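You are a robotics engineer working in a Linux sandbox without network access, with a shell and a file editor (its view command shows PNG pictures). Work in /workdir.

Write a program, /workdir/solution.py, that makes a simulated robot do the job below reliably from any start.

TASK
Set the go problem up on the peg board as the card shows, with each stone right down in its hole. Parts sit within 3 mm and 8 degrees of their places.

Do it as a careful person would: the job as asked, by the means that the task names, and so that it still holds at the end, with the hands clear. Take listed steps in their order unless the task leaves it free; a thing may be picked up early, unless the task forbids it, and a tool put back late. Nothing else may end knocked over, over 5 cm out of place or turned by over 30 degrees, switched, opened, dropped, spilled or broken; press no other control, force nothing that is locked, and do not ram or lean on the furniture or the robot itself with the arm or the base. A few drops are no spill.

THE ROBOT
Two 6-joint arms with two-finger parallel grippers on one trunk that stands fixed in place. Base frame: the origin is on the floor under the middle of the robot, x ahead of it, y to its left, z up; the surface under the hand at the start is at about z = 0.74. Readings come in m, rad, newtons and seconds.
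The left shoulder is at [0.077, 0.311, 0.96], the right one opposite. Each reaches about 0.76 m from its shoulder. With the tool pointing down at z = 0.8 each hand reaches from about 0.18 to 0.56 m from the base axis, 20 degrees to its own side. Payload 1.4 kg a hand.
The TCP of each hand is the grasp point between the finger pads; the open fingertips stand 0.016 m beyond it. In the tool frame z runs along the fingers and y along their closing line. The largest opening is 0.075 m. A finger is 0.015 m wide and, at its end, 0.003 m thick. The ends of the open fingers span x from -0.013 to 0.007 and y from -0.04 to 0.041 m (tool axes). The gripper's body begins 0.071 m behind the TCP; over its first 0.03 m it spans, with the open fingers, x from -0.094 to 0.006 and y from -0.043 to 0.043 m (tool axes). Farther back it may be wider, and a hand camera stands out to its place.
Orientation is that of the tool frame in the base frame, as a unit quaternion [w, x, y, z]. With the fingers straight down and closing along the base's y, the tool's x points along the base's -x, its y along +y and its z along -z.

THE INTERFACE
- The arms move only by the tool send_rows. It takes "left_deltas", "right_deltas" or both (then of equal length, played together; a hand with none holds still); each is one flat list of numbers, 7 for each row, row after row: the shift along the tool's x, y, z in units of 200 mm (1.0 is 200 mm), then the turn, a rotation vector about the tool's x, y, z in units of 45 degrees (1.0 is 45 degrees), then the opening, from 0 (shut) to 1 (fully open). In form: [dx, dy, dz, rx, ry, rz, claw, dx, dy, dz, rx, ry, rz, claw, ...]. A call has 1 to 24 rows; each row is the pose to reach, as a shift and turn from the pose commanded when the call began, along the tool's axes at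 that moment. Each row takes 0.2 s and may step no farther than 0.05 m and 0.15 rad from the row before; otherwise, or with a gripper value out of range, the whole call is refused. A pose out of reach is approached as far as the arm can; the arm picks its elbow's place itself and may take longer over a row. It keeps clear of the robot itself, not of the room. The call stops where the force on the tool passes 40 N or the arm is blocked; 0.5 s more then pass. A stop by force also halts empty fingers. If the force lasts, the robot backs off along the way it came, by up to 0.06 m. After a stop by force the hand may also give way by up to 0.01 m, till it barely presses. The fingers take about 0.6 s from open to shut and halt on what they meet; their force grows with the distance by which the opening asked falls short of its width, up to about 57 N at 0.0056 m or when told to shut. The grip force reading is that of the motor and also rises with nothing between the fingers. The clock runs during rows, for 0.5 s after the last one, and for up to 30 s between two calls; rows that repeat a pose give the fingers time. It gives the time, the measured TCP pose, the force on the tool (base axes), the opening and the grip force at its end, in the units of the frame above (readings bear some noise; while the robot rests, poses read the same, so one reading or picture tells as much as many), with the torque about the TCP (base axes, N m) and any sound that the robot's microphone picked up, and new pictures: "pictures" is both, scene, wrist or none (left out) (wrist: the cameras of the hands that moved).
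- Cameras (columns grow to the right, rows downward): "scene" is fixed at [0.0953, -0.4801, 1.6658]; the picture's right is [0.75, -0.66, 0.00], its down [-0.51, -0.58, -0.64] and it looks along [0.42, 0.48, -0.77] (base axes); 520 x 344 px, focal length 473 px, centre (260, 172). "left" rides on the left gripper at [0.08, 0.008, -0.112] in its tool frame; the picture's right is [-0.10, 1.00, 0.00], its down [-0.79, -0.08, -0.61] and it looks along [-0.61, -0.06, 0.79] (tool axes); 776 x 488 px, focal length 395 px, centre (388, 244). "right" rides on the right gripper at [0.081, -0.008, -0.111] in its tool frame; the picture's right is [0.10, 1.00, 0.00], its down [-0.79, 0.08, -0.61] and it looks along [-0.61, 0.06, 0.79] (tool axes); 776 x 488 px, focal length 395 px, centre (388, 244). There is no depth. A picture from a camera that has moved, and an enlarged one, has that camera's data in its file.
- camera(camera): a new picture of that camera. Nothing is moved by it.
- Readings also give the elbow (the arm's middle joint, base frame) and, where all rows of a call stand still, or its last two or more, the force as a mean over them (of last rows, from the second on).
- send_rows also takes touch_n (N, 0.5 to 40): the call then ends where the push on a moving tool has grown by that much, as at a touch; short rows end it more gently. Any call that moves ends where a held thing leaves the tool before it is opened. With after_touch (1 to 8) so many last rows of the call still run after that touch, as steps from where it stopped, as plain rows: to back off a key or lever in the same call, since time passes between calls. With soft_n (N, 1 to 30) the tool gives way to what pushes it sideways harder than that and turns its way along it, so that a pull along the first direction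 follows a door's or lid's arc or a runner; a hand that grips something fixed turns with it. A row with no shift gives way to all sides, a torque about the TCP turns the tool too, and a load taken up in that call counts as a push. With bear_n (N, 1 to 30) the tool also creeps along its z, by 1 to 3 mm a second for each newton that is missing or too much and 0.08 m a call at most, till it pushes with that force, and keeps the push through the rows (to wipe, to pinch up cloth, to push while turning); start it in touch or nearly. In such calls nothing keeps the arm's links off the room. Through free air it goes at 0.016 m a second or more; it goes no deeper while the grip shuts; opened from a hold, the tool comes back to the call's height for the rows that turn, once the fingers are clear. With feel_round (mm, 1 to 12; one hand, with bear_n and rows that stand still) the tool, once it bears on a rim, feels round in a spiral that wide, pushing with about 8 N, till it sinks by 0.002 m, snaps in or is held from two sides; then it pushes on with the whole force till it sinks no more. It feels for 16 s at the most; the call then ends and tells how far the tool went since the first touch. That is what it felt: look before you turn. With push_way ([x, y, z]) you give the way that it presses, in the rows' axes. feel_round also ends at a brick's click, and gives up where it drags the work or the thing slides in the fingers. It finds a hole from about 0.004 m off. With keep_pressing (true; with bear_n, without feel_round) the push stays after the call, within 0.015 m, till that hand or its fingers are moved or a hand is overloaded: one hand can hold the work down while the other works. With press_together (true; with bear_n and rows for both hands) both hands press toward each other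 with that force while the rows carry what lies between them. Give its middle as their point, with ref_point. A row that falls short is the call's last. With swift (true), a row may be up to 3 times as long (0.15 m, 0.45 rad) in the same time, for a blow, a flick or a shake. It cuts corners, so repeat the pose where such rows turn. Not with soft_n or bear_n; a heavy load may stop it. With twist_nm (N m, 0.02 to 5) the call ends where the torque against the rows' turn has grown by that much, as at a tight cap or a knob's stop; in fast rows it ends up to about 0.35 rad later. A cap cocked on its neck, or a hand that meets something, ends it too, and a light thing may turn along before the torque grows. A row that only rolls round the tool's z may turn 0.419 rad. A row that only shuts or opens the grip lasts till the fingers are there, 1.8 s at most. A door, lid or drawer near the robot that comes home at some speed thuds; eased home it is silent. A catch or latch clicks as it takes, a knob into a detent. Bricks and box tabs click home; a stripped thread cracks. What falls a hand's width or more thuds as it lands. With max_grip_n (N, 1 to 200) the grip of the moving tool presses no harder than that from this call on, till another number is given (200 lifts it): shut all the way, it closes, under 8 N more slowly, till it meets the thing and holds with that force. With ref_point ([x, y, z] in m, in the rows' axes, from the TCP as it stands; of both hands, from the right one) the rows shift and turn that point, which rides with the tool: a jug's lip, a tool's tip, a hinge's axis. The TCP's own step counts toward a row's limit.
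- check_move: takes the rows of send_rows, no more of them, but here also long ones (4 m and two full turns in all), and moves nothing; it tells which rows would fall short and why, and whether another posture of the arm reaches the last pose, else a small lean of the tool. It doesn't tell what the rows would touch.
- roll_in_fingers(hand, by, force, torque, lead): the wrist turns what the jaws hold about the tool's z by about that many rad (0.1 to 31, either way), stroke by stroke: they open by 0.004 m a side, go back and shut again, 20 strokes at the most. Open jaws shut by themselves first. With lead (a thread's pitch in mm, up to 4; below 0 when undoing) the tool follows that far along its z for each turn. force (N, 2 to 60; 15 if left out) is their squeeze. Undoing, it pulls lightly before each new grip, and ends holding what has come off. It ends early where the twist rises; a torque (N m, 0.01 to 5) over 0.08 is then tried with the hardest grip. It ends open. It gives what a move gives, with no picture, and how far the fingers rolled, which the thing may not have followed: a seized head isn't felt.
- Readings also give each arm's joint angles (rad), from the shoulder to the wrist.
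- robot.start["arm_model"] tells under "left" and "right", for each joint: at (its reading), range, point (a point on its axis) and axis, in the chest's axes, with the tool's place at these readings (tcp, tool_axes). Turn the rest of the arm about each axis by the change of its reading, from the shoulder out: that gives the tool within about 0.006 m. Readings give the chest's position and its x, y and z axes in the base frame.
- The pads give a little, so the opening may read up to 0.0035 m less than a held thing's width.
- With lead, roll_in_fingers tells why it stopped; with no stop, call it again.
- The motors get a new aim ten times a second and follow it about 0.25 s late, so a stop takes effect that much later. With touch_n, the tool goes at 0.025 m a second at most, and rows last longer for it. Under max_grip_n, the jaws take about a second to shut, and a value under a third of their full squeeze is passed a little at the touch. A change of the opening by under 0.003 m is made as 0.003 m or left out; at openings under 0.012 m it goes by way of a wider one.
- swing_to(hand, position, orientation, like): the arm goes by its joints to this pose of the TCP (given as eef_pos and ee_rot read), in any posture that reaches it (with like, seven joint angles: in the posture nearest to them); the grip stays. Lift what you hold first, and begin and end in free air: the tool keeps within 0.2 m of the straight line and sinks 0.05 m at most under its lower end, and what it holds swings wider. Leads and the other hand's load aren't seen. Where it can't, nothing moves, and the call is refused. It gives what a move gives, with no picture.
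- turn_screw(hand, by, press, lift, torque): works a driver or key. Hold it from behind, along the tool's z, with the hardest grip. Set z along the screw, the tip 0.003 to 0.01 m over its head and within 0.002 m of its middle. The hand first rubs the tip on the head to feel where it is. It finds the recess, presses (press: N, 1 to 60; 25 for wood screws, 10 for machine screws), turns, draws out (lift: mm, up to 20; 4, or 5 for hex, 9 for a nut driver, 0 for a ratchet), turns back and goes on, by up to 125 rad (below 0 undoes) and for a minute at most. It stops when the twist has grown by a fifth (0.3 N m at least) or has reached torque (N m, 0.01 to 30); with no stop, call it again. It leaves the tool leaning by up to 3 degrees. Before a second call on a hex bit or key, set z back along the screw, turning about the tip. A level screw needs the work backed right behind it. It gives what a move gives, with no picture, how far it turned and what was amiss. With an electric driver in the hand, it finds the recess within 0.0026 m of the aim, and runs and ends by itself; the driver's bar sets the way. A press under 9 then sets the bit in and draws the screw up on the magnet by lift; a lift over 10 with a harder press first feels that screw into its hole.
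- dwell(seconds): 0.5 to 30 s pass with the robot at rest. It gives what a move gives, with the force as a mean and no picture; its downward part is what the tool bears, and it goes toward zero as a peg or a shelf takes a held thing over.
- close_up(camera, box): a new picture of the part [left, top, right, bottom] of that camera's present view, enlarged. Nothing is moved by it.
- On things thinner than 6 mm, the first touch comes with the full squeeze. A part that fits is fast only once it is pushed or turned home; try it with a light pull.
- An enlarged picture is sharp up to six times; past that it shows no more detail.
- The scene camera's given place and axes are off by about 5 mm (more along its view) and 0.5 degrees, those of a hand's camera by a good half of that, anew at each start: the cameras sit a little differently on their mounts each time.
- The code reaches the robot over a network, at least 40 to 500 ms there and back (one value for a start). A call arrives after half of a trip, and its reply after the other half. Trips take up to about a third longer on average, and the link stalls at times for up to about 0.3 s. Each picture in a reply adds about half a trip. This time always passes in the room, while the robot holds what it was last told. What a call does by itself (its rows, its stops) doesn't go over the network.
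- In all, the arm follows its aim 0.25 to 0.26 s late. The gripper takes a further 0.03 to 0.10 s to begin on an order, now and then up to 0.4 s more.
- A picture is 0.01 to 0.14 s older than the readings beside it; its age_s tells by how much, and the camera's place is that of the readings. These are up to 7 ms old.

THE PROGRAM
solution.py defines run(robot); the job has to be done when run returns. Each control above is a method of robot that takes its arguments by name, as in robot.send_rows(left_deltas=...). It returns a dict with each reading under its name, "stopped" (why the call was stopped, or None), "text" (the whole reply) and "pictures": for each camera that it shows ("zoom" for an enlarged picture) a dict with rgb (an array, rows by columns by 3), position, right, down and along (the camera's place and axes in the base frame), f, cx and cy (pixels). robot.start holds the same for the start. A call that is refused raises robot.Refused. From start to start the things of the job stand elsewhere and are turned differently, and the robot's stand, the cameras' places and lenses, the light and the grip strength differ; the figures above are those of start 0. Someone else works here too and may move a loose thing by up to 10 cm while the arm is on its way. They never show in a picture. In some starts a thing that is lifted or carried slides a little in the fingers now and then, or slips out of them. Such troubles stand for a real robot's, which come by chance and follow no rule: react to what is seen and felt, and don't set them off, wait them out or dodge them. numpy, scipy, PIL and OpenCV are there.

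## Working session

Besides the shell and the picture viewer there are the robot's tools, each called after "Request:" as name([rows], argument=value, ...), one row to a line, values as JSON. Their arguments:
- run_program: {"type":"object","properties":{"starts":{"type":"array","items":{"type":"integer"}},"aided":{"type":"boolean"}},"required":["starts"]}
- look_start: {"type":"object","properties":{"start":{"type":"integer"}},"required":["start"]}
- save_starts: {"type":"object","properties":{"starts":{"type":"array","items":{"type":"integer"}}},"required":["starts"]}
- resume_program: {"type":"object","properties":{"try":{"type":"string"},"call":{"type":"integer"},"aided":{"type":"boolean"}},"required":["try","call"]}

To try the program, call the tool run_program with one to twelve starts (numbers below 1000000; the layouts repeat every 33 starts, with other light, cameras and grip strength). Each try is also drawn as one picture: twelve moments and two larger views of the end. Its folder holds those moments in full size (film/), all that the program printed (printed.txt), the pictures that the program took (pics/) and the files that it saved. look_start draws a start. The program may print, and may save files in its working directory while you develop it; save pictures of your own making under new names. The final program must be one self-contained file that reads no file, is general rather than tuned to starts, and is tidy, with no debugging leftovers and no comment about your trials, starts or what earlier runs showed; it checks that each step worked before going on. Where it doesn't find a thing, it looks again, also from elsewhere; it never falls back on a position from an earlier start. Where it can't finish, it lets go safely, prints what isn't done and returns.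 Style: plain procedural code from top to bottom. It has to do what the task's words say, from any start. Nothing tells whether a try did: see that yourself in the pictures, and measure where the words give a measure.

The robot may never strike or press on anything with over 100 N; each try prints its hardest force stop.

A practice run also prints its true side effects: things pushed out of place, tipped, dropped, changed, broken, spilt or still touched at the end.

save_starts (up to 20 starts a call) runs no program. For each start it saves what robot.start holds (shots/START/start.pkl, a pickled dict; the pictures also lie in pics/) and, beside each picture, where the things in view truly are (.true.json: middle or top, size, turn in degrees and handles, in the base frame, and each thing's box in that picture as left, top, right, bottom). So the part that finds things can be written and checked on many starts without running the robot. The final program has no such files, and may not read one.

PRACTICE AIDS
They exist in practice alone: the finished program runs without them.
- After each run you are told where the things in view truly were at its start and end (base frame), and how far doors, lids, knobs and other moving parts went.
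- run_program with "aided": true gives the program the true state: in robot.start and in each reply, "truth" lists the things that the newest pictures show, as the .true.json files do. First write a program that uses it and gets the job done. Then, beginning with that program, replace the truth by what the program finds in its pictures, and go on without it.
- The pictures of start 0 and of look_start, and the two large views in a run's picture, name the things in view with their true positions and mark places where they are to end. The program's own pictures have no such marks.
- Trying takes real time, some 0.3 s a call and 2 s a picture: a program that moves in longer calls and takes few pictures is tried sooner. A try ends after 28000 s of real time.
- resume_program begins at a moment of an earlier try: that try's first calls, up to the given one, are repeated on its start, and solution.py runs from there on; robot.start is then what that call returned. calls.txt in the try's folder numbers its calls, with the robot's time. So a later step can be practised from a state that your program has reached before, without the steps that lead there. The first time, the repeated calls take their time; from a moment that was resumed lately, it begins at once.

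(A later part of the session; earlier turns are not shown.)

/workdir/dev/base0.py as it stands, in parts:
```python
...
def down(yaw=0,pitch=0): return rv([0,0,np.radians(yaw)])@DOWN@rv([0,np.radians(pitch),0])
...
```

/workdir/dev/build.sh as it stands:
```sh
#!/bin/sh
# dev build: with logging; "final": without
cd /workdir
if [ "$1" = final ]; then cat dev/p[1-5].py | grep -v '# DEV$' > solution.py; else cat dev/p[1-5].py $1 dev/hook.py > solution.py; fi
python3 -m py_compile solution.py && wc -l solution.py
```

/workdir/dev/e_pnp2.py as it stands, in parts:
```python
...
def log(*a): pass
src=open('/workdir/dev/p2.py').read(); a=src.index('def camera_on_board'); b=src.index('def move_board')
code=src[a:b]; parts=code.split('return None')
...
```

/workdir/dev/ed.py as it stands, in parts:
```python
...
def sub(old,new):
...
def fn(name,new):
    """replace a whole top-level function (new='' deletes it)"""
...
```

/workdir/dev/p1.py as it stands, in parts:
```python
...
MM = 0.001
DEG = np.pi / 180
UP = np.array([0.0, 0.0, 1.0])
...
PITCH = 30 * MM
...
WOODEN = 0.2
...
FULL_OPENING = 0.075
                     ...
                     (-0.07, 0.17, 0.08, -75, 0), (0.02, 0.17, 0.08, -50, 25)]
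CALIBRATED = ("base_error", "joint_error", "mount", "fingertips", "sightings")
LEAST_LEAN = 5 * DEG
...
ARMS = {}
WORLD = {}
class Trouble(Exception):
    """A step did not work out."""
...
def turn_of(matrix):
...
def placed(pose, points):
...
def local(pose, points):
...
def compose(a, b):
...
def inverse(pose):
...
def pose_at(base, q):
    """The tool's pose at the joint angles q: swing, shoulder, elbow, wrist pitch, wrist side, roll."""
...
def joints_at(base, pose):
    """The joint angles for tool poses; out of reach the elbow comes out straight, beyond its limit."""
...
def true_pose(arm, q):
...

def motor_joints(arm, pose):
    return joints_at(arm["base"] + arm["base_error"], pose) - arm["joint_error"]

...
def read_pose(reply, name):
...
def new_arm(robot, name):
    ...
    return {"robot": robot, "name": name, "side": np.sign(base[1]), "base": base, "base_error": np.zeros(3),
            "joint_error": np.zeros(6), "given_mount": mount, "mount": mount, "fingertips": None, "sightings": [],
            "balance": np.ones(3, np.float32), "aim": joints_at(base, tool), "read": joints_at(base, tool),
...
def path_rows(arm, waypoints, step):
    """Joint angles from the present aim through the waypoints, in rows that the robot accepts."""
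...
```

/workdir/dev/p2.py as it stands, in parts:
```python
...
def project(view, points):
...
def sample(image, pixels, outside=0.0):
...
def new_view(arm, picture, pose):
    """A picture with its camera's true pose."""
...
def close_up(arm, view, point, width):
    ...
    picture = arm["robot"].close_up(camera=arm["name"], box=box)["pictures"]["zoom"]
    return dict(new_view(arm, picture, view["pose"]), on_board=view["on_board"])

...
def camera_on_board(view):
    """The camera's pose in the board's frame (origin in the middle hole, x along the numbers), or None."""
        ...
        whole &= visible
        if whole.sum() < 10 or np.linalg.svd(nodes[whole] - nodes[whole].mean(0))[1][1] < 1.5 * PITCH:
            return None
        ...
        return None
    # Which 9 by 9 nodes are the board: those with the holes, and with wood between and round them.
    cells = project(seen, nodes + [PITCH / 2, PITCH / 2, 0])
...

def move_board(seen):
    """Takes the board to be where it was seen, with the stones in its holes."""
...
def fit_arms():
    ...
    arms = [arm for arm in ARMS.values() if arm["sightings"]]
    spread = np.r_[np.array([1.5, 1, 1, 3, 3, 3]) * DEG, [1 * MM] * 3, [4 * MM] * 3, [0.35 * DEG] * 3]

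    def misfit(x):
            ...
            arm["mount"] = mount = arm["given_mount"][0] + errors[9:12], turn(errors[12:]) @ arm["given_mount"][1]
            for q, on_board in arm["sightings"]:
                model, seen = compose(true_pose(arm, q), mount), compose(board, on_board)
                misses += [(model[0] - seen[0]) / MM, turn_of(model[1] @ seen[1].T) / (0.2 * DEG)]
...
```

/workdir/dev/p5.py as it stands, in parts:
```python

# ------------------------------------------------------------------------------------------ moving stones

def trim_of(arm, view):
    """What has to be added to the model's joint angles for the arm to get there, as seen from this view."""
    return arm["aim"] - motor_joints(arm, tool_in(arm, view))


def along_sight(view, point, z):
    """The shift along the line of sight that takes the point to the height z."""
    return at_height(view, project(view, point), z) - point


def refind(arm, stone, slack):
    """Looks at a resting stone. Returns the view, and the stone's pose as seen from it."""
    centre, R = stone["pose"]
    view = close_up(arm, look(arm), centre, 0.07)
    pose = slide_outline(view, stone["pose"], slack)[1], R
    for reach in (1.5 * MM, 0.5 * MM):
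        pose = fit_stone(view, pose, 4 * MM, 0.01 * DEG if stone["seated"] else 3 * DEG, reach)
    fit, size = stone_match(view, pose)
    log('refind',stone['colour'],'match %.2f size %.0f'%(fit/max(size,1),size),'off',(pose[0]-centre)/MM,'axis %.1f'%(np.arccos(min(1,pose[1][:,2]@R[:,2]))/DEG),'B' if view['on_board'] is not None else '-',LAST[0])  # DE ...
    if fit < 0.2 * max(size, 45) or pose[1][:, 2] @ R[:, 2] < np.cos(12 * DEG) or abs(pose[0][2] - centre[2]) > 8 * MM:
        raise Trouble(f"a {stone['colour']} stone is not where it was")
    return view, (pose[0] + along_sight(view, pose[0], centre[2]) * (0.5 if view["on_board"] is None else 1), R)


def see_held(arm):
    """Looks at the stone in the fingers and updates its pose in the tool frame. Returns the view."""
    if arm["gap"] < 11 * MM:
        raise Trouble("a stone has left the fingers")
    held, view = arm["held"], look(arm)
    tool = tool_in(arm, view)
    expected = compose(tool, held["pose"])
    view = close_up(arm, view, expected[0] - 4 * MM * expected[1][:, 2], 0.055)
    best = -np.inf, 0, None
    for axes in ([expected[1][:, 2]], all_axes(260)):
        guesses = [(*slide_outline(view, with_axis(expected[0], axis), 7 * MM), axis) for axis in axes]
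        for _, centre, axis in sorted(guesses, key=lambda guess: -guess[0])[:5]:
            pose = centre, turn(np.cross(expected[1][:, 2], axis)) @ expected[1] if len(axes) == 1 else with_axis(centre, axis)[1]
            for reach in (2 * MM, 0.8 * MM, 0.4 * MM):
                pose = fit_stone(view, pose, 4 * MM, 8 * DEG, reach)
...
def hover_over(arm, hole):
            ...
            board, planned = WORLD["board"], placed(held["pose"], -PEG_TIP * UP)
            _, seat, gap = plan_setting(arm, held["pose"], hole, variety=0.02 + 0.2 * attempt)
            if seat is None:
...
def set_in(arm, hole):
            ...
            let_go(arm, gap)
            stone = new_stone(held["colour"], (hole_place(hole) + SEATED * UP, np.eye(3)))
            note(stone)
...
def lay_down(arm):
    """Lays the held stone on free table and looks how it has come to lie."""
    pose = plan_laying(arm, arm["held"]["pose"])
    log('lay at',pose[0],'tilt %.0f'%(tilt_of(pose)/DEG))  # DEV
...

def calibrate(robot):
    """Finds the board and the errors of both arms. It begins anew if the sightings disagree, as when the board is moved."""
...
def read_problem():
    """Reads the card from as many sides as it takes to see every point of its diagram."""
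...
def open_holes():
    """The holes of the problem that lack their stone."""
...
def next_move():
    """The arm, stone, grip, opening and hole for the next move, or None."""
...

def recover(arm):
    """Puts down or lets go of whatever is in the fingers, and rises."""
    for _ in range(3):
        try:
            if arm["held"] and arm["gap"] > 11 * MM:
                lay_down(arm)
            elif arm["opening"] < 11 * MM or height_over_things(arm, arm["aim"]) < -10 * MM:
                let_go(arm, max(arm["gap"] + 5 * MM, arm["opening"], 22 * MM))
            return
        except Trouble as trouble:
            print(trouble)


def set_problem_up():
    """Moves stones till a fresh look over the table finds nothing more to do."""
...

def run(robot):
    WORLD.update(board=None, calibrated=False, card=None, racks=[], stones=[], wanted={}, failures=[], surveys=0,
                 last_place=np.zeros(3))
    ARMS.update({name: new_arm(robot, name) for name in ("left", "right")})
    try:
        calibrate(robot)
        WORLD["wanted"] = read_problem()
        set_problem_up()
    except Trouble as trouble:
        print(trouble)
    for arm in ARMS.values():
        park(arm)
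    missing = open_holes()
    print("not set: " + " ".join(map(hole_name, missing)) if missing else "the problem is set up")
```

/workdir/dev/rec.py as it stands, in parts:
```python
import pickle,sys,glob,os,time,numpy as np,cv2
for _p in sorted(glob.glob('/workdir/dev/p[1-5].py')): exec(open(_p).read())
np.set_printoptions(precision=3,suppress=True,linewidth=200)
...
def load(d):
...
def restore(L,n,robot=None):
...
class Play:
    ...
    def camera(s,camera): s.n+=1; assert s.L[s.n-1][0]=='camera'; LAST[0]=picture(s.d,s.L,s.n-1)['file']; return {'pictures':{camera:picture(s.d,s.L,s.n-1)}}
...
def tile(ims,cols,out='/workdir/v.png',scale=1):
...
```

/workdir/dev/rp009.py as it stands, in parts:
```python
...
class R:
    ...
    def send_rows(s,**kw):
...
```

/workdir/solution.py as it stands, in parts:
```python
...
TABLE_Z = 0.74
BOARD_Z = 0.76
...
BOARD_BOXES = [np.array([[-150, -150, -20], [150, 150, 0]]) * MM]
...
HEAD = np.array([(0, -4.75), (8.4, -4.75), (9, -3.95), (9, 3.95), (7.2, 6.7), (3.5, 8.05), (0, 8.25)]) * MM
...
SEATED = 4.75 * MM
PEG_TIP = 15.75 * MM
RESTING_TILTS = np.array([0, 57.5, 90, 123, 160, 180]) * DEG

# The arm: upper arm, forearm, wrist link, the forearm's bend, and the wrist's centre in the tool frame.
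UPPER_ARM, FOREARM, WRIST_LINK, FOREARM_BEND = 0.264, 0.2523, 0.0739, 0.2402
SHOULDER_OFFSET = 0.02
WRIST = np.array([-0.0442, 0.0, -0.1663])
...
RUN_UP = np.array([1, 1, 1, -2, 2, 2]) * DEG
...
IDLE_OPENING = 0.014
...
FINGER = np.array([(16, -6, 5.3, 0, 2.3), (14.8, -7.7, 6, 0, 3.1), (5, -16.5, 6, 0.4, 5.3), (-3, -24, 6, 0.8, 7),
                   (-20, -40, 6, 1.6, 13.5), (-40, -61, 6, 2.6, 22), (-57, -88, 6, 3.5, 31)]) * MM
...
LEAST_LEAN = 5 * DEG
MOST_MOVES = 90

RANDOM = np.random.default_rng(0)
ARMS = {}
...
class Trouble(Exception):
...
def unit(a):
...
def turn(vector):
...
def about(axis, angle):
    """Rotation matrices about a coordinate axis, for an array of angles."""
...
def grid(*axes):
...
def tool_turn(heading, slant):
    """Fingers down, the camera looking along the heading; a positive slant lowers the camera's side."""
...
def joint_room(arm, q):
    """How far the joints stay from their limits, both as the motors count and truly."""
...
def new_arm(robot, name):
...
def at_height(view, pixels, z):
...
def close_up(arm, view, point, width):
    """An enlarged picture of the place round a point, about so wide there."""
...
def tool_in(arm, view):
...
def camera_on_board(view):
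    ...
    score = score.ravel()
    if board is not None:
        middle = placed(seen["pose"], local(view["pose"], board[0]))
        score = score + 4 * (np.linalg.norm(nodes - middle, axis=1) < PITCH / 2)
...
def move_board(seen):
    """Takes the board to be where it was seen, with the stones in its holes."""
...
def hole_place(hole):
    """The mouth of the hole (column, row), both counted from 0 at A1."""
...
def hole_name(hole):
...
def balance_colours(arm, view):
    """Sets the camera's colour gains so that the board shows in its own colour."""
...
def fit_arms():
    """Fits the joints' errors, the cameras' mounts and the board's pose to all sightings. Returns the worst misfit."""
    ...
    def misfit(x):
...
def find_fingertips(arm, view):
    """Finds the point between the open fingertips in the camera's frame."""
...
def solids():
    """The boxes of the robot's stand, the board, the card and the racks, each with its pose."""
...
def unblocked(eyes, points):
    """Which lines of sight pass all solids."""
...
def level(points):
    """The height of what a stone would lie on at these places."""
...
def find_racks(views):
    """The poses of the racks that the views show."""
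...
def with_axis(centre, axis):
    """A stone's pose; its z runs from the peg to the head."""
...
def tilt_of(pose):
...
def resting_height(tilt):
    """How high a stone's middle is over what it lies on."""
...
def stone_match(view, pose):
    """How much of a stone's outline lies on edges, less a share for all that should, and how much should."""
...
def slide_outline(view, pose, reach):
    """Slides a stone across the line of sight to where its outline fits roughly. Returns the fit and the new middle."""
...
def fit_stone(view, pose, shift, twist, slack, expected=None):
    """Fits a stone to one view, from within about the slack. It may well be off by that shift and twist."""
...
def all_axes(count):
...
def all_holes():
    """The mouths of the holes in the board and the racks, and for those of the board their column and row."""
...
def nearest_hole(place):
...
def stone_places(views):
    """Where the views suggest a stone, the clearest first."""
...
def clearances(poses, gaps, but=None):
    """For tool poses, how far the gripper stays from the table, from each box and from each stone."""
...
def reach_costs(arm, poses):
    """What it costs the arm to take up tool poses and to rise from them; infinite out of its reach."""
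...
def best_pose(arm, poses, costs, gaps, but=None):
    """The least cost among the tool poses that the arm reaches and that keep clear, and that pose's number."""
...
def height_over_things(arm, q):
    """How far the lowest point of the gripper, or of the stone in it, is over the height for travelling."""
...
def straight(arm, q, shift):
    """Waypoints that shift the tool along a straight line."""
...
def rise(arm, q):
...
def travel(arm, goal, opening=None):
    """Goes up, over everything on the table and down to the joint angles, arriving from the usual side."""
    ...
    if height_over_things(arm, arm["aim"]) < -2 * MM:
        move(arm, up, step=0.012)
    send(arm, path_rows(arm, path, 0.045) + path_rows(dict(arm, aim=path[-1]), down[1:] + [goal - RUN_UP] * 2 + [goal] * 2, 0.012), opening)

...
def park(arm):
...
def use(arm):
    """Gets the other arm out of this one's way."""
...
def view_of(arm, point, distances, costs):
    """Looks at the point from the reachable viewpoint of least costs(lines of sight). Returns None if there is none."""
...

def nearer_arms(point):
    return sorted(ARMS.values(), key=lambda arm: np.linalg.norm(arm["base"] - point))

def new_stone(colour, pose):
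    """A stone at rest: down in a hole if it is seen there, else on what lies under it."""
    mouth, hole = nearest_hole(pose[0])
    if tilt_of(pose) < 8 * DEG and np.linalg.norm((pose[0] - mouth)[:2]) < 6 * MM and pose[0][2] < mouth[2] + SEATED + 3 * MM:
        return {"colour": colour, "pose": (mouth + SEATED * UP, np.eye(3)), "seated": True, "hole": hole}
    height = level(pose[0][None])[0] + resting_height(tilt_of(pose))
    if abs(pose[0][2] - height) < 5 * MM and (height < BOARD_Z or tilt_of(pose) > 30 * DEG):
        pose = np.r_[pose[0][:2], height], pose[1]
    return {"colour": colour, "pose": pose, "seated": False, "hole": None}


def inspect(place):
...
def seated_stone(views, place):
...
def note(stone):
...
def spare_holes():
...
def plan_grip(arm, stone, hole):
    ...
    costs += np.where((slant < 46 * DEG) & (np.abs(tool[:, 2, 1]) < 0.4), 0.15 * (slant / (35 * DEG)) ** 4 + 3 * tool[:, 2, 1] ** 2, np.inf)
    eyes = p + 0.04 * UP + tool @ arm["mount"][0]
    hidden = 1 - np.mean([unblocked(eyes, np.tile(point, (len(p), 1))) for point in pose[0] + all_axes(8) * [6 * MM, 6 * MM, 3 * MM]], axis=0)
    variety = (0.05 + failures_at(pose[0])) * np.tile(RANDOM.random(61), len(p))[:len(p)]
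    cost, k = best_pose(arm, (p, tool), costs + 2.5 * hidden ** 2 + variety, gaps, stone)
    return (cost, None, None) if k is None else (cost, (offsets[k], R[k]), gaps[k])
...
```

```bash
cd /workdir; cp -r dev/p[1-5].py /tmp/ ; mkdir -p dev/old013 && cp dev/p[1-5].py dev/old013/; python3 - <<'EOF'
import pickle
f=open('runs/013_start71/rec.pkl','rb')
for i in range(4): x=pickle.load(f)
print(x[0],list(x[2].keys()), x[2]['text'][:300])
EOF
cat > /tmp/edit1.py <<'EOF'
import sys; sys.path.insert(0,'/workdir/dev')
from ed import *
sub('''"joint_error": np.zeros(6), "given_mount": mount,''','''"joint_error": np.zeros(6), "lag": np.zeros(6), "given_mount": mount,''')
sub('''CALIBRATED = ("base_error", "joint_error", "mount",''','''CALIBRATED = ("base_error", "joint_error", "lag", "mount",''')
sub('''def motor_joints(arm, pose):''','''def reached(arm):
    """The joint angles that the arm has got to, less what it usually trails its aim by."""
    return arm["read"] - arm["lag"]


def hand_pose(arm):
    return true_pose(arm, reached(arm))


def motor_joints(arm, pose):''')
fn('send','''
def start_afresh(reply):
    """Rows count from the commanded poses, so after a stop these are made known ones again."""
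    for name, arm in ARMS.items():
        arm["aim"] = arm["read"] = joints_at(arm["base"], read_pose(reply, name))
    for name, arm in ARMS.items():
        arm["robot"].swing_to(hand=name, position=list(reply[name + "_eef_pos"]), orientation=list(reply[name + "_ee_rot"]))


def send(arm, rows, opening=None):
    """Plays rows of joint angles. Raises Trouble where the arm did not get through them."""
    name, robot = arm["name"], arm["robot"]
    if opening is not None:
        arm["opening"] = min(opening, FULL_OPENING)
    for first in range(0, len(rows), 20):
        part = np.array(rows[first:first + 20])
        p0, R0 = pose_at(arm["base"], arm["aim"])
        p, R = pose_at(arm["base"], part)
        deltas = np.c_[(p - p0) @ R0 / 0.2, turn_of(R0.T @ R) / (45 * DEG), np.full(len(part), arm["opening"] / FULL_OPENING)]
        try:
            reply = robot.send_rows(**{name + "_deltas": deltas.ravel().tolist()})
            arm.update(aim=part[-1], read=joints_at(arm["base"], read_pose(reply, name)), gap=reply[name + "_opening"])
            arm['force']=np.array(reply[name+'_force'])  # DEV
            if reply["stopped"] or "out of reach" in reply["text"] or np.abs(arm["read"] - arm["aim"]).max() > 6 * DEG:
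                log('SHORT',reply['stopped'],[k+': '+str(v) for k,v in reply.items() if 'reach' in k],(arm['read']-arm['aim'])/DEG)  # DEV
                start_afresh(reply)
                raise Trouble(f"the {name} arm stopped: {reply['stopped'] or 'it could not go on'}")
        except robot.Refused as refusal:
            raise Trouble(f"a move of the {name} arm was refused: {refusal}")
''')
fn('move','''
def move(arm, waypoints, step):
    rows = path_rows(arm, waypoints, step)
    send(arm, rows + rows[-1:])
''')
fn('look','''
def apart(a, b, point):
    """Whether two poses of the board differ by more than the arms' errors, at a point near it."""
    return np.linalg.norm(placed(a, local(b, point)) - point) > 12 * MM or np.linalg.norm(turn_of(a[1].T @ b[1])) > 3 * DEG


def look(arm):
    """A picture of the hand's camera. Where it shows the board in its known place, that gives the camera's pose."""
    picture = arm["robot"].camera(camera=arm["name"])["pictures"][arm["name"]]
    view = new_view(arm, picture, compose(hand_pose(arm), arm["mount"]))
    view.update(on_board=camera_on_board(view), exact=False)
    if view["on_board"] is not None:
        view["board"] = compose(view["pose"], inverse(view["on_board"]))
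        if WORLD["calibrated"] and not apart(view["board"], WORLD["board"], placed(view["pose"], 0.15 * UP)):
            view.update(pose=compose(WORLD["board"], view["on_board"]), exact=True)
    return view
''')
sub('''view["pose"]), on_board=view["on_board"])''','''view["pose"]), exact=view["exact"])''')
s=open('/workdir/dev/p2.py').read()
a=s.index('    # Which 9 by 9 nodes'); b=s.index('def move_board')
s=s[:a]+'''    # Which 9 by 9 nodes are the board: those that take in all the holes, with nothing but wood between and round them.
    cells = project(seen, nodes + [PITCH / 2, PITCH / 2, 0])
    bare = (sample(view["wood"], cells) < WOODEN) & (sample(view["free"], cells) > 0.9)
    holes, gaps = (cv2.filter2D(mask.reshape(21, 21) * 1.0, -1, np.ones((size, size)), borderType=cv2.BORDER_CONSTANT).ravel()
                   for mask, size in ((whole, 9), (bare, 10)))
    score = 5 * holes - gaps
    second, first = np.argsort(score)[-2:]
    if WORLD["calibrated"]:
        known = np.linalg.norm(nodes - placed(seen["pose"], local(view["pose"], board[0])), axis=1).argmin()
        if score[known] > score[first] - 2.5:
            return seen["pose"][0] - nodes[known], seen["pose"][1]
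    return (seen["pose"][0] - nodes[first], seen["pose"][1]) if score[first] > score[second] + 2.5 else None


'''+s[b:]
open('/workdir/dev/p2.py','w').write(s)
sub('''whole.sum() < 10 or np.linalg.svd(nodes[whole] - nodes[whole].mean(0))[1][1] < 1.5 * PITCH''','''whole.sum() < 6 or np.linalg.svd(nodes[whole] - nodes[whole].mean(0))[1][1] < PITCH''')
sub('''            for q, on_board in arm["sightings"]:
                model, seen = compose(true_pose(arm, q), mount),''','''            for _, read, on_board in arm["sightings"]:
                model, seen = compose(true_pose(arm, read - arm["lag"]), mount),''')
sub('''    spread = np.r_[np.array([1.5, 1, 1, 3, 3, 3])''','''    for arm in arms:
        arm["lag"] = np.mean([read - aim for aim, read, _ in arm["sightings"]], axis=0)
    spread = np.r_[np.array([1.5, 1, 1, 3, 3, 3])''')
EOF
python3 /tmp/edit1.py
cat > dev/e_pnp3.py <<'EOF'
exec(open('/workdir/dev/rec.py').read())
def log(*a): pass
from collections import Counter
C=Counter(); E=[]
for s in sys.argv[1:]:
    d,L=load('/workdir/runs/013_start'+s); rows=[r for r in pickle.load(open('/workdir/dev/sight_%s.pkl'%s,'rb')) if r['cal']]
    restore(L,rows[0]['n']); board=WORLD['board']; wrong=0
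    for r in rows[:420]:
        n=r['n']; restore(L,n); WORLD['board']=board; arm=ARMS[r['name']]; v=new_view(arm,picture(d,L,n),compose(true_pose(arm,r['read']),arm['mount']))
        ob=camera_on_board(v); near=placed(v['pose'],.15*UP)
        res='none' if ob is None else 'apart' if apart(compose(v['pose'],inverse(ob)),board,near) else 'ok'
        C[r['stack'][-3],res]+=1
        if res=='apart': print(s,n,r['stack'][-3],(compose(v['pose'],inverse(ob))[0]-board[0])/MM)
        if res=='ok':
            e=(placed(compose(board,ob),.15*UP)-near)/MM
            if r['ob'] is None and r['stack'][-3] in('hover_over','set_in'): E.append(e)
            if n%2==0:
                step=[(1,0),(-1,0),(0,1),(0,-1)][n//2%4]; WORLD['board']=placed(board,np.r_[step,0]*PITCH),board[1]
                ob2=camera_on_board(v); C['shifted '+r['stack'][-3],'none' if ob2 is None else 'found' if np.linalg.norm(ob2[0]-ob[0])<.005 else 'FOOLED']+=1
for k in sorted(C): print(k,C[k])
print(np.mean(E,0),np.std(E,0),np.abs(E).max(0))
EOF
(OMP_NUM_THREADS=1 python3 dev/e_pnp3.py 71 73 86 >/tmp/a.txt &  OMP_NUM_THREADS=1 python3 dev/e_pnp3.py 77 84 >/tmp/b.txt; wait); paste /tmp/a.txt /tmp/b.txt | column -t -s$'\t'
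```

```text
camera ['stopped', 'text', 'taken', 'pictures'] takenbash: column: command not found
```

```bash
cat /tmp/a.txt; echo; cat /tmp/b.txt
```

```text
('check_seat', 'ok') 43
('hover_over', 'none') 4
('hover_over', 'ok') 277
('inspect', 'none') 136
('inspect', 'ok') 56
('pick', 'none') 91
('pick', 'ok') 49
('run', 'none') 5
('set_in', 'ok') 80
('shifted check_seat', 'FOOLED') 3
('shifted check_seat', 'found') 15
('shifted check_seat', 'none') 10
('shifted hover_over', 'FOOLED') 23
('shifted hover_over', 'found') 50
('shifted hover_over', 'none') 61
('shifted inspect', 'FOOLED') 7
('shifted inspect', 'found') 6
('shifted inspect', 'none') 14
('shifted pick', 'FOOLED') 3
('shifted pick', 'found') 4
('shifted pick', 'none') 13
('shifted set_in', 'FOOLED') 11
('shifted set_in', 'found') 22
('shifted set_in', 'none') 20
('shifted survey', 'FOOLED') 4
('shifted survey', 'found') 54
('shifted survey', 'none') 10
('survey', 'none') 130
('survey', 'ok') 154
[ 0.476 -0.763 -2.33 ] [0.582 1.582 1.456] [1.603 2.591 4.817]

77 666 inspect [ -0.355 -33.144  -3.08 ]
('check_seat', 'ok') 35
('hover_over', 'ok') 298
('inspect', 'apart') 1
('inspect', 'none') 115
('inspect', 'ok') 40
('lay_down', 'none') 12
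('pick', 'none') 91
('pick', 'ok') 74
('run', 'none') 3
('set_in', 'none') 2
('set_in', 'ok') 76
('shifted check_seat', 'FOOLED') 4
('shifted check_seat', 'found') 11
('shifted check_seat', 'none') 5
('shifted hover_over', 'FOOLED') 21
('shifted hover_over', 'found') 74
('shifted hover_over', 'none') 55
('shifted inspect', 'FOOLED') 3
('shifted inspect', 'found') 8
('shifted inspect', 'none') 12
('shifted pick', 'FOOLED') 12
('shifted pick', 'found') 5
('shifted pick', 'none') 21
('shifted set_in', 'FOOLED') 10
('shifted set_in', 'found') 14
('shifted set_in', 'none') 18
('shifted survey', 'FOOLED') 4
('shifted survey', 'found') 23
('shifted survey', 'none') 4
('survey', 'none') 25
('survey', 'ok') 68
[ 0.121  0.413 -1.258] [1.048 1.641 0.99 ] [1.744 2.927 3.554]
```

```bash
cd /workdir; cat > /tmp/edit2.py <<'EOF'
import sys; sys.path.insert(0,'/workdir/dev')
from ed import *
sub('''    if WORLD["calibrated"]:
        known =''','''    if board is not None:
        known =''')
sub('''RESTING_TILTS = np.array([0, 57.5, 90, 123, 160, 180]) * DEG
''','''RESTING_TILTS = np.array([0, 57.5, 90, 123, 160, 180]) * DEG
LAYING_TILTS = np.array([59, 90, 123]) * DEG
# A stone's outline shows a little too small, so it is nearer than its size tells.
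NEARER = {"black": 0.991, "white": 0.9955}
''')
sub('''MOST_MOVES = 90
''','''MOST_MOVES = 90
MOST_TROUBLES = 20
''')
sub('''        move(arm, up, step=0.012)
    send(arm, path_rows(arm, path, 0.045)''','''        move(arm, up, 0.012)
    send(arm, path_rows(arm, path, 0.045)''')
fn('settle','''
def come_down(arm, goal, height):
    """Goes to so high over nearby joint angles, arriving from the usual side, and straight down to them."""
    way = straight(arm, goal, height * UP)[::-1] + [goal]
    rows = path_rows(arm, [way[0] - RUN_UP] * 2 + way[:1], 0.008) + path_rows(dict(arm, aim=way[0]), way[1:], 0.005)
    send(arm, rows + rows[-1:])


def sink(arm, depth):
    """Lowers the aim by the depth. Returns by how much the hand fell short of that."""
    before = hand_pose(arm)[0][2]
    move(arm, straight(arm, arm["aim"], -depth * UP), 0.002)
    log('sink %.1f short %.1f'%(depth/MM,(hand_pose(arm)[0][2]-before+depth)/MM),'F',arm['force'])  # DEV
    return hand_pose(arm)[0][2] - (before - depth)
''')
sub('''def nearer_arms(point):''','''def look_over(arm, place, heading, slant, opening=None):
    """Looks with the tool at the place, or as near to it as the arm gets."""
    pose = np.array(place), tool_turn(heading * DEG * arm["side"], slant * DEG)
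    while joint_room(arm, motor_joints(arm, pose)) < 0.1 and np.linalg.norm((arm["base"] - pose[0])[:2]) > 0.25:
        pose[0][:2] += 0.01 * unit((arm["base"] - pose[0])[:2])
    travel(use(arm), motor_joints(arm, pose), opening)
    return look(arm)


def locate_board(arm):
    """Looks where the board stands now, till two views agree."""
    found = []
    for x, y, z, heading, slant in OVERVIEWS:
        seen = look_over(arm, WORLD["board"][0] + [x, y * arm["side"], z], heading, slant).get("board")
        if seen is None:
            continue
        for other in found:
            if not apart(seen, other, seen[0]):
                board = (seen[0] + other[0]) / 2, (seen[1] + other[1]) / 2
                corners = placed(board, local(WORLD["board"], hole_place((0, 0)))) - hole_place((0, 0)), board[0] - WORLD["board"][0]
                log('board off',np.array(corners).ravel()/MM)  # DEV
                if np.linalg.norm(np.array(corners)[:, :2], axis=1).max() > 5 * MM:
                    move_board(board)
                return
        found.append(seen)
    raise Trouble("the board was not found")


def nearer_arms(point):''')
sub('''CALIBRATED = (''','''OVERVIEWS = [(-0.12, 0.1, 0.15, -25, 8), (-0.13, 0.02, 0.14, -10, 12), (-0.05, 0.14, 0.15, -60, 10), (-0.19, 0.1, 0.15, -20, 0),
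             (-0.08, -0.06, 0.13, -30, 20), (-0.12, 0.2, 0.15, -20, 10)]
CALIBRATED = (''')
fn('new_stone','''
def new_stone(colour, pose):
    """A stone at rest: in a hole if it is seen there, else on what lies under it."""
    mouth, hole = nearest_hole(pose[0])
    if tilt_of(pose) < 8 * DEG and np.linalg.norm((pose[0] - mouth)[:2]) < 6 * MM and pose[0][2] < mouth[2] + SEATED + 3 * MM:
        return {"colour": colour, "pose": (mouth + SEATED * UP, np.eye(3)), "seated": True, "hole": hole, "checked": False}
    height = level(pose[0][None])[0] + resting_height(tilt_of(pose))
    if abs(pose[0][2] - height) < 5 * MM and (height < BOARD_Z or tilt_of(pose) > 30 * DEG):
        pose = np.r_[pose[0][:2], height], pose[1]
    return {"colour": colour, "pose": pose, "seated": False, "hole": None, "checked": False}
''')
fn('survey','''
def lacking():
    """Whether fewer stones of a colour are known than the problem has."""
    known, wanted = [stone["colour"] for stone in WORLD["stones"]], list(WORLD["wanted"].values())
    return any(known.count(colour) < wanted.count(colour) for colour in wanted)


def look_round(widely):
    """Views of the whole work place, from other sides each time; widely takes in all of the table within reach."""
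    targets = WORLD["board"][0] + grid([-0.09, 0.07], [-0.31, -0.18, -0.06, 0.06, 0.18, 0.31], [0])
    if widely:
        targets = np.r_[targets, grid([0.27], np.arange(-0.45, 0.5, 0.15), [TABLE_Z]), grid([0.4, 0.55], [-0.5, 0.5], [TABLE_Z]),
                        grid([0.68], [-0.4, -0.2, 0.2, 0.4], [TABLE_Z])]
    lean = about(2, 2.4 * WORLD["surveys"]) @ [0.25 * (WORLD["surveys"] > 0), 0, -1]
    WORLD["surveys"] += 1

    def order(target):
        return nearer_arms(target)[0]["side"], round(target[0] * 10), target[1] * (-1) ** round(target[0] * 10)

    views = [view_of(nearer_arms(target)[0], target, [0.27, 0.3], lambda sights: -sights @ lean) for target in sorted(targets, key=order)]
    return [view for view in views if view]


def survey(effort):
    """Looks the table over and notes the board, the racks and the stones afresh. More effort looks farther and at fainter hints."""
    locate_board(ARMS["right"])
    views = look_round(effort > 0)
    WORLD["racks"] = find_racks(views)
    hints = stone_places(views)
    doubtful = [place for place, score in hints if score > (0.47, 0.47, 0.41, 0.36)[min(effort, 3)]][:30]
    before, WORLD["stones"] = WORLD["stones"], []
    for stone in before:
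        if any(np.linalg.norm((stone["pose"][0] - place)[:2]) < 6 * MM and score > 0.4 for place, score in hints):
            note(stone)
        else:
            doubtful.append(stone["pose"][0])
    for place in doubtful:
        if not is_known(place):
            note(seated_stone(views, place))
    log('survey',effort,'racks',[r[0] for r in WORLD['racks']],'known',len(WORLD['stones']),'open',[p[:2] for p in doubtful if not is_known(p)])  # DEV
    for place in doubtful:
        on_board = np.abs(local(WORLD["board"], place)[:2]).max() < BOARD_BOXES[0][1, 0]
        if not is_known(place) and (on_board or lacking()):
            note(inspect(place))


def is_known(place):
    return any(np.linalg.norm((stone["pose"][0] - place)[:2]) < 11 * MM for stone in WORLD["stones"])


def forget(stone):
    WORLD["stones"] = [other for other in WORLD["stones"] if other is not stone]
''')
fn('plan_laying','''
def free_spots():
    """Places to lay a stone on, on the table and between the board's holes, well away from everything else."""
    table = grid(np.arange(0.28, 0.56, 0.04), np.arange(-0.48, 0.5, 0.04), [TABLE_Z])
    edge = np.min([(np.abs(local(pose, table) - box.mean(0)) - np.ptp(box, axis=0) / 2)[:, :2].max(1) for pose, box in solids()], axis=0)
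    spots = np.r_[table[edge > 0.045], placed(WORLD["board"], grid(np.arange(-3.5, 2), np.arange(-3.5, 4), [0]) * PITCH)]
    stones = [stone["pose"][0] for stone in WORLD["stones"]] + [np.zeros(3)]
    return spots[cKDTree(stones).query(spots)[0] > 0.05]


def plan_laying(arm, held):
    """A pose to lay the held stone down in: as near upright as can be, and handy for the next grip."""
    azimuth, way, spin = grid(np.arange(0, 360, 15) * DEG, range(3), np.arange(0, 360, 10) * DEG).T
    steady = about(2, azimuth) @ about(1, LAYING_TILTS[way.astype(int)]) @ about(2, spin)
    anyhow = tool_turn(*grid(np.arange(0, 360, 30) * DEG, np.arange(-30, 31, 15) * DEG).T) @ held[1]
    R, costs = np.r_[steady, anyhow], np.r_[np.array([0, 1, 1.2])[way.astype(int)], np.full(len(anyhow), 4)]
    tool = R @ held[1].T
    costs += 0.2 * (np.arccos(np.clip(-tool[:, 2, 2], -1, 1)) / (35 * DEG)) ** 4 + 6 * tool[:, 2, 1] ** 2
    R, costs, spots = R[costs < 4.5], costs[costs < 4.5], free_spots()
    k, spot = grid(range(len(R)), range(len(spots))).astype(int).T
    heights = np.array([resting_height(tilt) for tilt in np.arccos(np.clip(R[:, 2, 2], -1, 1))])
    stones = spots[spot] + heights[k, None] * UP, R[k]
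    next_turn = tool_turn(np.arctan2(R[k, 1, 2], R[k, 0, 2]), -33 * DEG)
    again = stones[0] - next_turn @ hold_point(25 * DEG), next_turn
    costs = costs[k] + np.minimum(np.min([reach_costs(each, again) for each in ARMS.values()], axis=0), 2)
    costs += np.linalg.norm(stones[0] - [0.38, 0.1 * arm["side"], TABLE_Z], axis=1) + 0.05 * RANDOM.random(len(k))
    best = np.inf, None
    for _ in range(12):
        cost, n = best_pose(arm, holding(stones, held), costs, 28 * MM)
        if n is None:
            break
        cramped = clearances((again[0][n:n + 1] + 3 * MM * UP, again[1][n:n + 1]), 32 * MM).min() < 2 * MM
        best = min(best, (cost + 2 * cramped, (stones[0][n], stones[1][n])), key=lambda plan: plan[0])
        if not cramped:
            break
        costs[(spot == spot[n]) & (stones[1][:, :, 2] @ stones[1][n, :, 2] > 0.85)] = np.inf
    if best[1] is None:
        raise Trouble("there is no free place to lay a stone down")
    return best[1]


def plan_pressing(arm, stone):
    """The tool's pose with the edge of the shut fingertips on top of a seated stone."""
    heading, slant = grid(np.arange(0, 360, 15) * DEG, np.arange(10, 41, 10) * DEG).T
    R = tool_turn(heading, slant)
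    poses = stone["pose"][0] + HEAD[-1, 1] * UP - R @ [4 * MM, 0, FINGER[0, 0]], R
    k = best_pose(arm, poses, 0.3 * slant + 0.1 * np.maximum(20 - holes_in_view(arm, poses), 0) + 0.1 * RANDOM.random(len(R)), 0.0, stone)[1]
    if k is None:
        raise Trouble(f"the stone at {hole_name(stone['hole'])} is out of reach")
    return poses[0][k], R[k]
''')
fn('plan_setting','''
def holes_in_view(arm, poses):
    """How many free holes the hand's camera sees well from a little above these tool poses."""
    mouths = all_holes()[0][:81]
    mouths = mouths[cKDTree([stone["pose"][0] for stone in WORLD["stones"]] + [np.zeros(3)]).query(mouths)[0] > 15 * MM]
    eyes = poses[0] + 15 * MM * UP + poses[1] @ arm["mount"][0]
    seen = (mouths - eyes[:, None]) @ poses[1] @ arm["mount"][1]
    pixels = project(dict(arm["lens"], pose=(np.zeros(3), np.eye(3))), seen)
    return ((sample(arm["free"], pixels) > 0.9) & (np.linalg.norm(seen, axis=-1) < 0.26)).sum(1)


def plan_setting(arm, held, hole, but=None, variety=0.0):
    """The cost of setting a stone, held so, in the hole, and the stone's pose and the opening to let it go with."""
    spin, gaps, short = grid(np.arange(0, 360, 7.5) * DEG, [26 * MM, 22 * MM], [0, 2.5 * MM, 5 * MM]).T
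    stones = hole_place(hole) + (SEATED + short[:, None]) * UP, WORLD["board"][1] @ about(2, spin)
    poses = holding(stones, held)
    costs = 0.1 * np.maximum(20 - holes_in_view(arm, poses), 0) + 0.15 * (gaps < 25 * MM) + short / (3 * MM)
    cost, k = best_pose(arm, poses, costs + variety * np.repeat(RANDOM.random(48), 6), gaps, but)
    return (cost, None, None) if k is None else (cost, (stones[0][k], stones[1][k]), gaps[k])
''')
sub('''    eyes = p + 0.04 * UP + tool @ arm["mount"][0]
    hidden = 1 - np.mean([unblocked(eyes, np.tile(point, (len(p), 1))) for point in pose[0] + all_axes(8) * [6 * MM, 6 * MM, 3 * MM]], axis=0)
    variety''','''    for height, weight in ((0.04, 2.5), (0, 0.5)):
        eyes = p + height * UP + tool @ arm["mount"][0]
        shown = [unblocked(eyes, np.tile(point, (len(p), 1))) for point in pose[0] + all_axes(8) * [6 * MM, 6 * MM, 3 * MM]]
        costs += weight * (1 - np.mean(shown, axis=0)) ** 2
    variety''')
sub('costs + 2.5 * hidden ** 2 + variety','costs + variety')

s=open('/workdir/dev/p5.py').read()
b=s.index('def calibrate(')
s='''

# ------------------------------------------------------------------------------------------ moving stones

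def trim_of(arm, view):
    """What has to be added to the model's joint angles for the arm to get there, as seen from this view."""
    return arm["aim"] - motor_joints(arm, tool_in(arm, view))


def along_sight(view, point, z):
    """The shift along the line of sight that takes the point to the height z."""
    return at_height(view, project(view, point), z) - point


def refind(arm, view, stone, expected, slack):
    """The pose of a resting stone as a view has it, found within the slack of where it is expected."""
    view, eye = close_up(arm, view, expected[0], 0.07), view["pose"][0]
    pose = slide_outline(view, expected, slack)[1], expected[1]
    for reach in (1.5 * MM, 0.5 * MM):
        pose = fit_stone(view, pose, 4 * MM, 0.01 * DEG if stone["seated"] else 3 * DEG, reach)
    fit, size = stone_match(view, pose)
    centre = eye + (pose[0] - eye) * NEARER[stone["colour"]]
    log('refind',stone['colour'],'match %.2f size %.0f'%(fit/max(size,1),size),'off',(centre-expected[0])/MM,'dz %.1f'%((centre[2]-stone['pose'][0][2])/MM),'axis %.1f'%(np.arccos(min(1,pose[1][:,2]@expected[1][:,2]))/DEG),'B' if view['exact'] else '-',LAST[0])  # DEV
    if fit < 0.2 * max(size, 45) or pose[1][:, 2] @ expected[1][:, 2] < np.cos(12 * DEG) or abs(centre[2] - stone["pose"][0][2]) > 9 * MM:
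        raise Trouble(f"a {stone['colour']} stone is not where it was")
    return centre + along_sight(view, centre, stone["pose"][0][2]) * (1 if view["exact"] and stone["seated"] else 0.3), expected[1]


def see_held(arm):
    """Looks at the stone in the fingers and updates its pose in the tool frame. Returns the view."""
    if arm["gap"] < 11 * MM:
        raise Trouble("a stone has left the fingers")
    held, view = arm["held"], look(arm)
    tool, eye = tool_in(arm, view), view["pose"][0]
    expected = compose(tool, held["pose"])
    view = close_up(arm, view, expected[0] - 4 * MM * expected[1][:, 2], 0.055)
    best = -np.inf, 0, None
    for axes in ([expected[1][:, 2]], all_axes(260)):
        guesses = [(*slide_outline(view, with_axis(expected[0], axis), 7 * MM), axis) for axis in axes]
        for _, centre, axis in sorted(guesses, key=lambda guess: -guess[0])[:5]:
            pose = centre, turn(np.cross(expected[1][:, 2], axis)) @ expected[1] if len(axes) == 1 else with_axis(centre, axis)[1]
            for reach in (2 * MM, 0.8 * MM, 0.4 * MM):
                pose = fit_stone(view, pose, 4 * MM, 8 * DEG, reach)
            best = max(best, (*stone_match(view, pose), pose), key=lambda result: result[0])
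        if best[0] > 0.42 * max(best[1], 60):
            break
    fit, size, pose = best
    centre = eye + (pose[0] - eye) * NEARER[held["colour"]] + held["depth"] * unit(pose[0] - eye)
    new = compose(inverse(tool), (centre, pose[1]))
    log('held',held['colour'],'match %.2f size %.0f'%(fit/max(size,1),size),'at',new[0]/MM,'lean',np.array(lean_in_hand(new))/DEG,'gap %.1f'%(arm['gap']/MM),'full' if len(axes)>1 else '',LAST[0])  # DEV
    held["seen"] = fit > 0.22 * max(size, 45) and np.linalg.norm(new[0] - 12 * MM * UP) < 15 * MM
    if held["seen"]:
        held["pose"] = new
    return view


def pick(arm, stone, grip, gap):
    """Takes hold of the stone with the tool at the pose grip in the stone's frame, and lifts it."""
    travel(use(arm), rise(arm, motor_joints(arm, compose(stone["pose"], grip)))[-1], gap)
    view = look(arm)
    in_tool = compose(inverse(tool_in(arm, view)), refind(arm, view, stone, stone["pose"], 12 * MM))
    trim = 0.0
    for attempt in range(5):
        pose = compose(hand_pose(arm), in_tool)
        trim += 0.6 * (arm["aim"] - reached(arm) - trim)
        goal = motor_joints(arm, compose(pose, grip)) + trim
        if attempt:
            move(arm, rise(arm, arm["aim"]), 0.012)
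        come_down(arm, goal, -height_over_things(arm, goal))
        view, in_tool = look(arm), compose(inverse(hand_pose(arm)), pose)
        tool = tool_in(arm, view)
        if stone_match(view, compose(tool, in_tool))[1] > 35:
            in_tool = compose(inverse(tool), refind(arm, view, stone, compose(tool, in_tool), 6 * MM))
        miss = compose(in_tool, grip)[0]
        log('grip miss',miss/MM,'z %.1f'%(tool[1][2]@miss/MM),'lag',(hand_pose(arm)[0]-true_pose(arm,arm['aim'])[0])/MM)  # DEV
        if np.all(np.abs([*miss, tool[1][2] @ miss]) < np.array([2, 1.5, 2.5, 1.3]) * MM * (1 + 0.2 * attempt)):
            break
    else:
        raise Trouble("the fingers did not get to the stone")
    send(arm, [arm["aim"]] * 4, 0.008)
    forget(stone)
    if not 11 * MM < arm["gap"] < 27 * MM:
        raise Trouble("the fingers shut on nothing")
    arm["held"] = {"colour": stone["colour"], "pose": (in_tool[0] * [1, 0, 1], in_tool[1]), "depth": 0.0}
    log('shut gap %.1f'%(arm['gap']/MM),'expect',in_tool[0]/MM,np.array(lean_in_hand(in_tool))/DEG)  # DEV
    move(arm, rise(arm, arm["aim"]), 0.005)
    see_held(arm)


def let_go(arm, gap):
    """Opens the fingers and rises clear of the stone."""
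    arm["held"] = None
    send(arm, [arm["aim"]] * 3, gap)
    move(arm, rise(arm, arm["aim"]), 0.008)


def joints_for(arm, centre, R):
    """The model's joint angles that hold the stone at this pose."""
    return motor_joints(arm, holding((centre, R), arm["held"]["pose"]))


def turned_to(R, axis):
    """A stone's orientation, turned the shortest way to have this axis."""
    return turn(np.cross(R[:, 2], axis)) @ R


def has_slid(held, before):
    return np.abs(placed(held["pose"], -PEG_TIP * UP) - placed(before, -PEG_TIP * UP)).max() > 2 * MM


def hover_over(arm, hole):
    """Brings the held stone's peg just over the hole. Returns the last view and the plan, or None where that fails."""
    held = arm["held"]
    for attempt in range(4):
        planned, over, trim = held["pose"], hole_place(hole) + (PEG_TIP + 4 * MM) * UP, None
        _, seat, gap = plan_setting(arm, planned, hole, variety=0.02 + 0.3 * attempt)
        if seat is None:
            return None
        travel(arm, joints_for(arm, over + 10 * MM * UP, seat[1]))
        for correction in range(6):
            view = see_held(arm)
            if not view["exact"] or not held["seen"] or has_slid(held, planned):
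                break
            now = compose(tool_in(arm, view), held["pose"])
            miss = placed(now, -PEG_TIP * UP) - hole_place(hole)
            log('hover miss',miss/MM,'tilt %.1f'%(tilt_of(now)/DEG),'trim',trim_of(arm,view)/DEG)  # DEV
            if np.linalg.norm(miss[:2]) < (0.7 + 0.15 * correction) * MM and tilt_of(now) < 3 * DEG and miss[2] < 7.5 * MM:
                return view, seat, gap
            trim = trim_of(arm, view) if trim is None else trim + 0.6 * (trim_of(arm, view) - trim)
            come_down(arm, joints_for(arm, over, turned_to(now[1], UP)) + trim, 8 * MM)
        if not view["exact"]:
            log('NOT EXACT',view['on_board'] is not None)  # DEV
            locate_board(arm)
    return None


def sits_down(arm, stone):
    """Whether the stone is seen right down in its hole."""
    view = look(arm)
    for slope in (0.75, 0.65):
        if not view["exact"] or stone_match(view, stone["pose"])[1] < 45:
            view = view_of(arm, stone["pose"][0], [0.2, 0.24], lambda sights: np.abs(sights[:, 2] + slope)) or view
    if not view["exact"]:
        raise Trouble(f"the stone at {hole_name(stone['hole'])} could not be checked")
    off = refind(arm, view, stone, stone["pose"], 8 * MM)[0] - stone["pose"][0]
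    log('seat off',off/MM,'%.1f'%(np.linalg.norm(off)/MM))  # DEV
    return np.linalg.norm(off) < 1.3 * MM


def press_home(arm, stone):
    """Pushes a stone down in its hole with the shut fingertips."""
    pose = plan_pressing(arm, stone)
    log('PRESS',hole_name(stone['hole']))  # DEV
    travel(use(arm), motor_joints(arm, (pose[0] + 20 * MM * UP, pose[1])), 0.0)
    come_down(arm, motor_joints(arm, (pose[0] + 10 * MM * UP, pose[1])) + trim_of(arm, look(arm)), 8 * MM)
    sink(arm, 14 * MM)
    move(arm, rise(arm, arm["aim"]), 0.008)
    send(arm, [arm["aim"]] * 3, 26 * MM)


def check_seat(arm, stone):
    """Makes sure that the stone sits right down in its hole."""
    for _ in range(2):
        if not sits_down(arm, stone):
            press_home(arm, stone)
        else:
            break
    else:
        if not sits_down(arm, stone):
            raise Trouble(f"the stone at {hole_name(stone['hole'])} is not right down")
    stone["checked"] = True


def set_in(arm, hole):
    """Sets the held stone in the hole. Returns whether it has left the fingers."""
    held = arm["held"]
    for _ in range(4):
        ready = hover_over(arm, hole)
        if ready is None:
            return False
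        view, seat, gap = ready
        height = placed(compose(tool_in(arm, view), held["pose"]), -PEG_TIP * UP)[2] - BOARD_Z
        short = sink(arm, height + 7 * MM)
        if short < 3 * MM:
            sink(arm, short + PEG_TIP - 7 * MM - (seat[0][2] - BOARD_Z) + 2 * MM)
            let_go(arm, gap)
            stone = new_stone(held["colour"], (hole_place(hole) + SEATED * UP, np.eye(3)))
            note(stone)
            check_seat(arm, stone)
            return True
        # A peg that stands on the board tells how far from the camera it truly is.
        view = see_held(arm)
        tip = placed(compose(tool_in(arm, view), held["pose"]), -PEG_TIP * UP)
        error = along_sight(view, tip, BOARD_Z) @ unit(tip - view["pose"][0])
        if view["exact"] and abs(error) < 3 * MM:
            held["depth"] += 0.7 * error
        log('MISSED hole',(tip-hole_place(hole))/MM,'depth %.1f'%(held['depth']/MM))  # DEV
    return False


def lay_down(arm):
    """Lays the held stone on a free place, and looks how it has come to lie."""
    held = arm["held"]
    for _ in range(3):
        planned = held["pose"]
        centre, R = plan_laying(arm, planned)
        log('lay at',centre,'tilt %.0f'%(tilt_of((centre,R))/DEG))  # DEV
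        travel(arm, joints_for(arm, centre + 20 * MM * UP, R))
        view = see_held(arm)
        if not has_slid(held, planned):
            break
    R = turned_to(tool_in(arm, view)[1] @ held["pose"][1], R[:, 2])
    come_down(arm, joints_for(arm, centre + 5 * MM * UP, R) + trim_of(arm, view), 8 * MM)
    # It topples if it is let go in the air, so the hand goes on till it bears on it, and eases off again.
    short = sink(arm, 7 * MM)
    for _ in range(3):
        if short < 1.8 * MM:
            short += sink(arm, 2.5 * MM)
    sink(arm, -max(short, 0))
    let_go(arm, arm["gap"] + 10 * MM)
    stone = inspect(centre)
    if stone is None:
        raise Trouble("a stone that was laid down is not there")
    note(stone)


def put_away(arm, hole):
    """Brings the held stone a step nearer to the hole: into it, into a spare hole, or down for another grip."""
    for place in [hole] + spare_holes()[:3]:
        lean, askew = lean_in_hand(arm["held"]["pose"])
        if LEAST_LEAN - 8 * DEG < lean < 48 * DEG and askew < 20 * DEG and set_in(arm, place):
            return
    lay_down(arm)


# ------------------------------------------------------------------------------------------------ the job

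def sight_board(arm, place, heading, slant):
    """Looks at the board from about this pose and fits the arms anew. Returns the worst misfit."""
    tips = arm["fingertips"] is None and len(arm["sightings"]) >= 3
    view = look_over(arm, place, heading, slant, FULL_OPENING if tips else IDLE_OPENING)
    if tips:
        find_fingertips(arm, view)
    if view["on_board"] is None:
        return 0.0
    if WORLD["board"] is None:
        move_board(view["board"])
    balance_colours(arm, view)
    arm["sightings"].append((arm["aim"], arm["read"], view["on_board"]))
    return fit_arms()


'''+s[b:]
open('/workdir/dev/p5.py','w').write(s)
fn('recover','''
def recover(arm):
    """Puts down or lets go of whatever is in the fingers, and rises."""
    for attempt in range(5):
        try:
            if arm["held"] and arm["gap"] > 11 * MM and attempt < 4:
                lay_down(arm)
            elif arm["opening"] < 11 * MM or height_over_things(arm, arm["aim"]) < -10 * MM:
                let_go(arm, max(arm["gap"] + 5 * MM, arm["opening"], 22 * MM))
            return
        except Trouble as trouble:
            print(trouble)
            log('TROUBLE in recover',trouble)  # DEV
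''')
fn('set_problem_up','''
def unchecked():
    """The stones in their holes that have not been seen right down."""
    return [stone for stone in WORLD["stones"] if WORLD["wanted"].get(stone["hole"]) == stone["colour"] and not stone["checked"]]


def set_problem_up():
    """Moves stones till a fresh look over the table finds nothing more to do."""
    known, fresh, searches, troubles = False, False, 0, 0
    for _ in range(MOST_MOVES):
        log('stones',' '.join(s['colour'][0]+(hole_name(s['hole'])+'?'*(not s['checked']) if s['hole'] else 'R' if s['seated'] else '%.0f'%(tilt_of(s['pose'])/DEG)) for s in WORLD['stones']),'racks',len(WORLD['racks']))  # DEV
        step, stone = next_move() if known else None, None
        doubtful = [each for each in unchecked() if known and failures_at(each["pose"][0]) < 3]
        try:
            if doubtful:
                stone = doubtful[0]
                check_seat(nearer_arms(stone["pose"][0])[0], stone)
            elif step:
                arm, stone, grip, gap, hole = step
                pick(arm, stone, grip, gap)
                put_away(arm, hole)
                fresh, WORLD["last_place"] = False, hand_pose(arm)[0]
            elif fresh and (not open_holes() or searches >= 3):
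                return
            else:
                searches += fresh
                survey(searches)
                known = fresh = True
        except Trouble as trouble:
            print(trouble)
            log('TROUBLE',trouble)  # DEV
            if stone:
                WORLD["failures"].append(stone["pose"][0])
                forget(stone)
            for arm in ARMS.values():
                recover(arm)
            known, fresh, troubles = False, False, troubles + 1
            if troubles == MOST_TROUBLES:
                return
''')
fn('run','''
def run(robot):
    WORLD.update(board=None, calibrated=False, card=None, racks=[], stones=[], wanted={}, failures=[], surveys=0,
                 last_place=np.zeros(3))
    ARMS.update({name: new_arm(robot, name) for name in ("left", "right")})
    try:
        calibrate(robot)
        WORLD["wanted"] = read_problem()
        set_problem_up()
    except Trouble as trouble:
        print(trouble)
    for arm in ARMS.values():
        try:
            park(arm)
        except Trouble as trouble:
            print(trouble)
    undone = open_holes() + [stone["hole"] for stone in unchecked()]
    if not WORLD["wanted"]:
        print("not done: no stone is set")
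    elif undone:
        print("not done: " + " ".join(map(hole_name, undone)))
    else:
        print("the problem is set up")
''')
EOF
python3 /tmp/edit2.py && dev/build.sh && python3 -m pyflakes solution.py 2>&1 | head; grep -n '"on_board"\] is\|settle\|rest=' dev/p*.py
```

```text
1781 solution.py
python3.13: No module named pyflakes
dev/p2.py:83:    if view["on_board"] is not None:
dev/p5.py:244:    if view["on_board"] is None:
```

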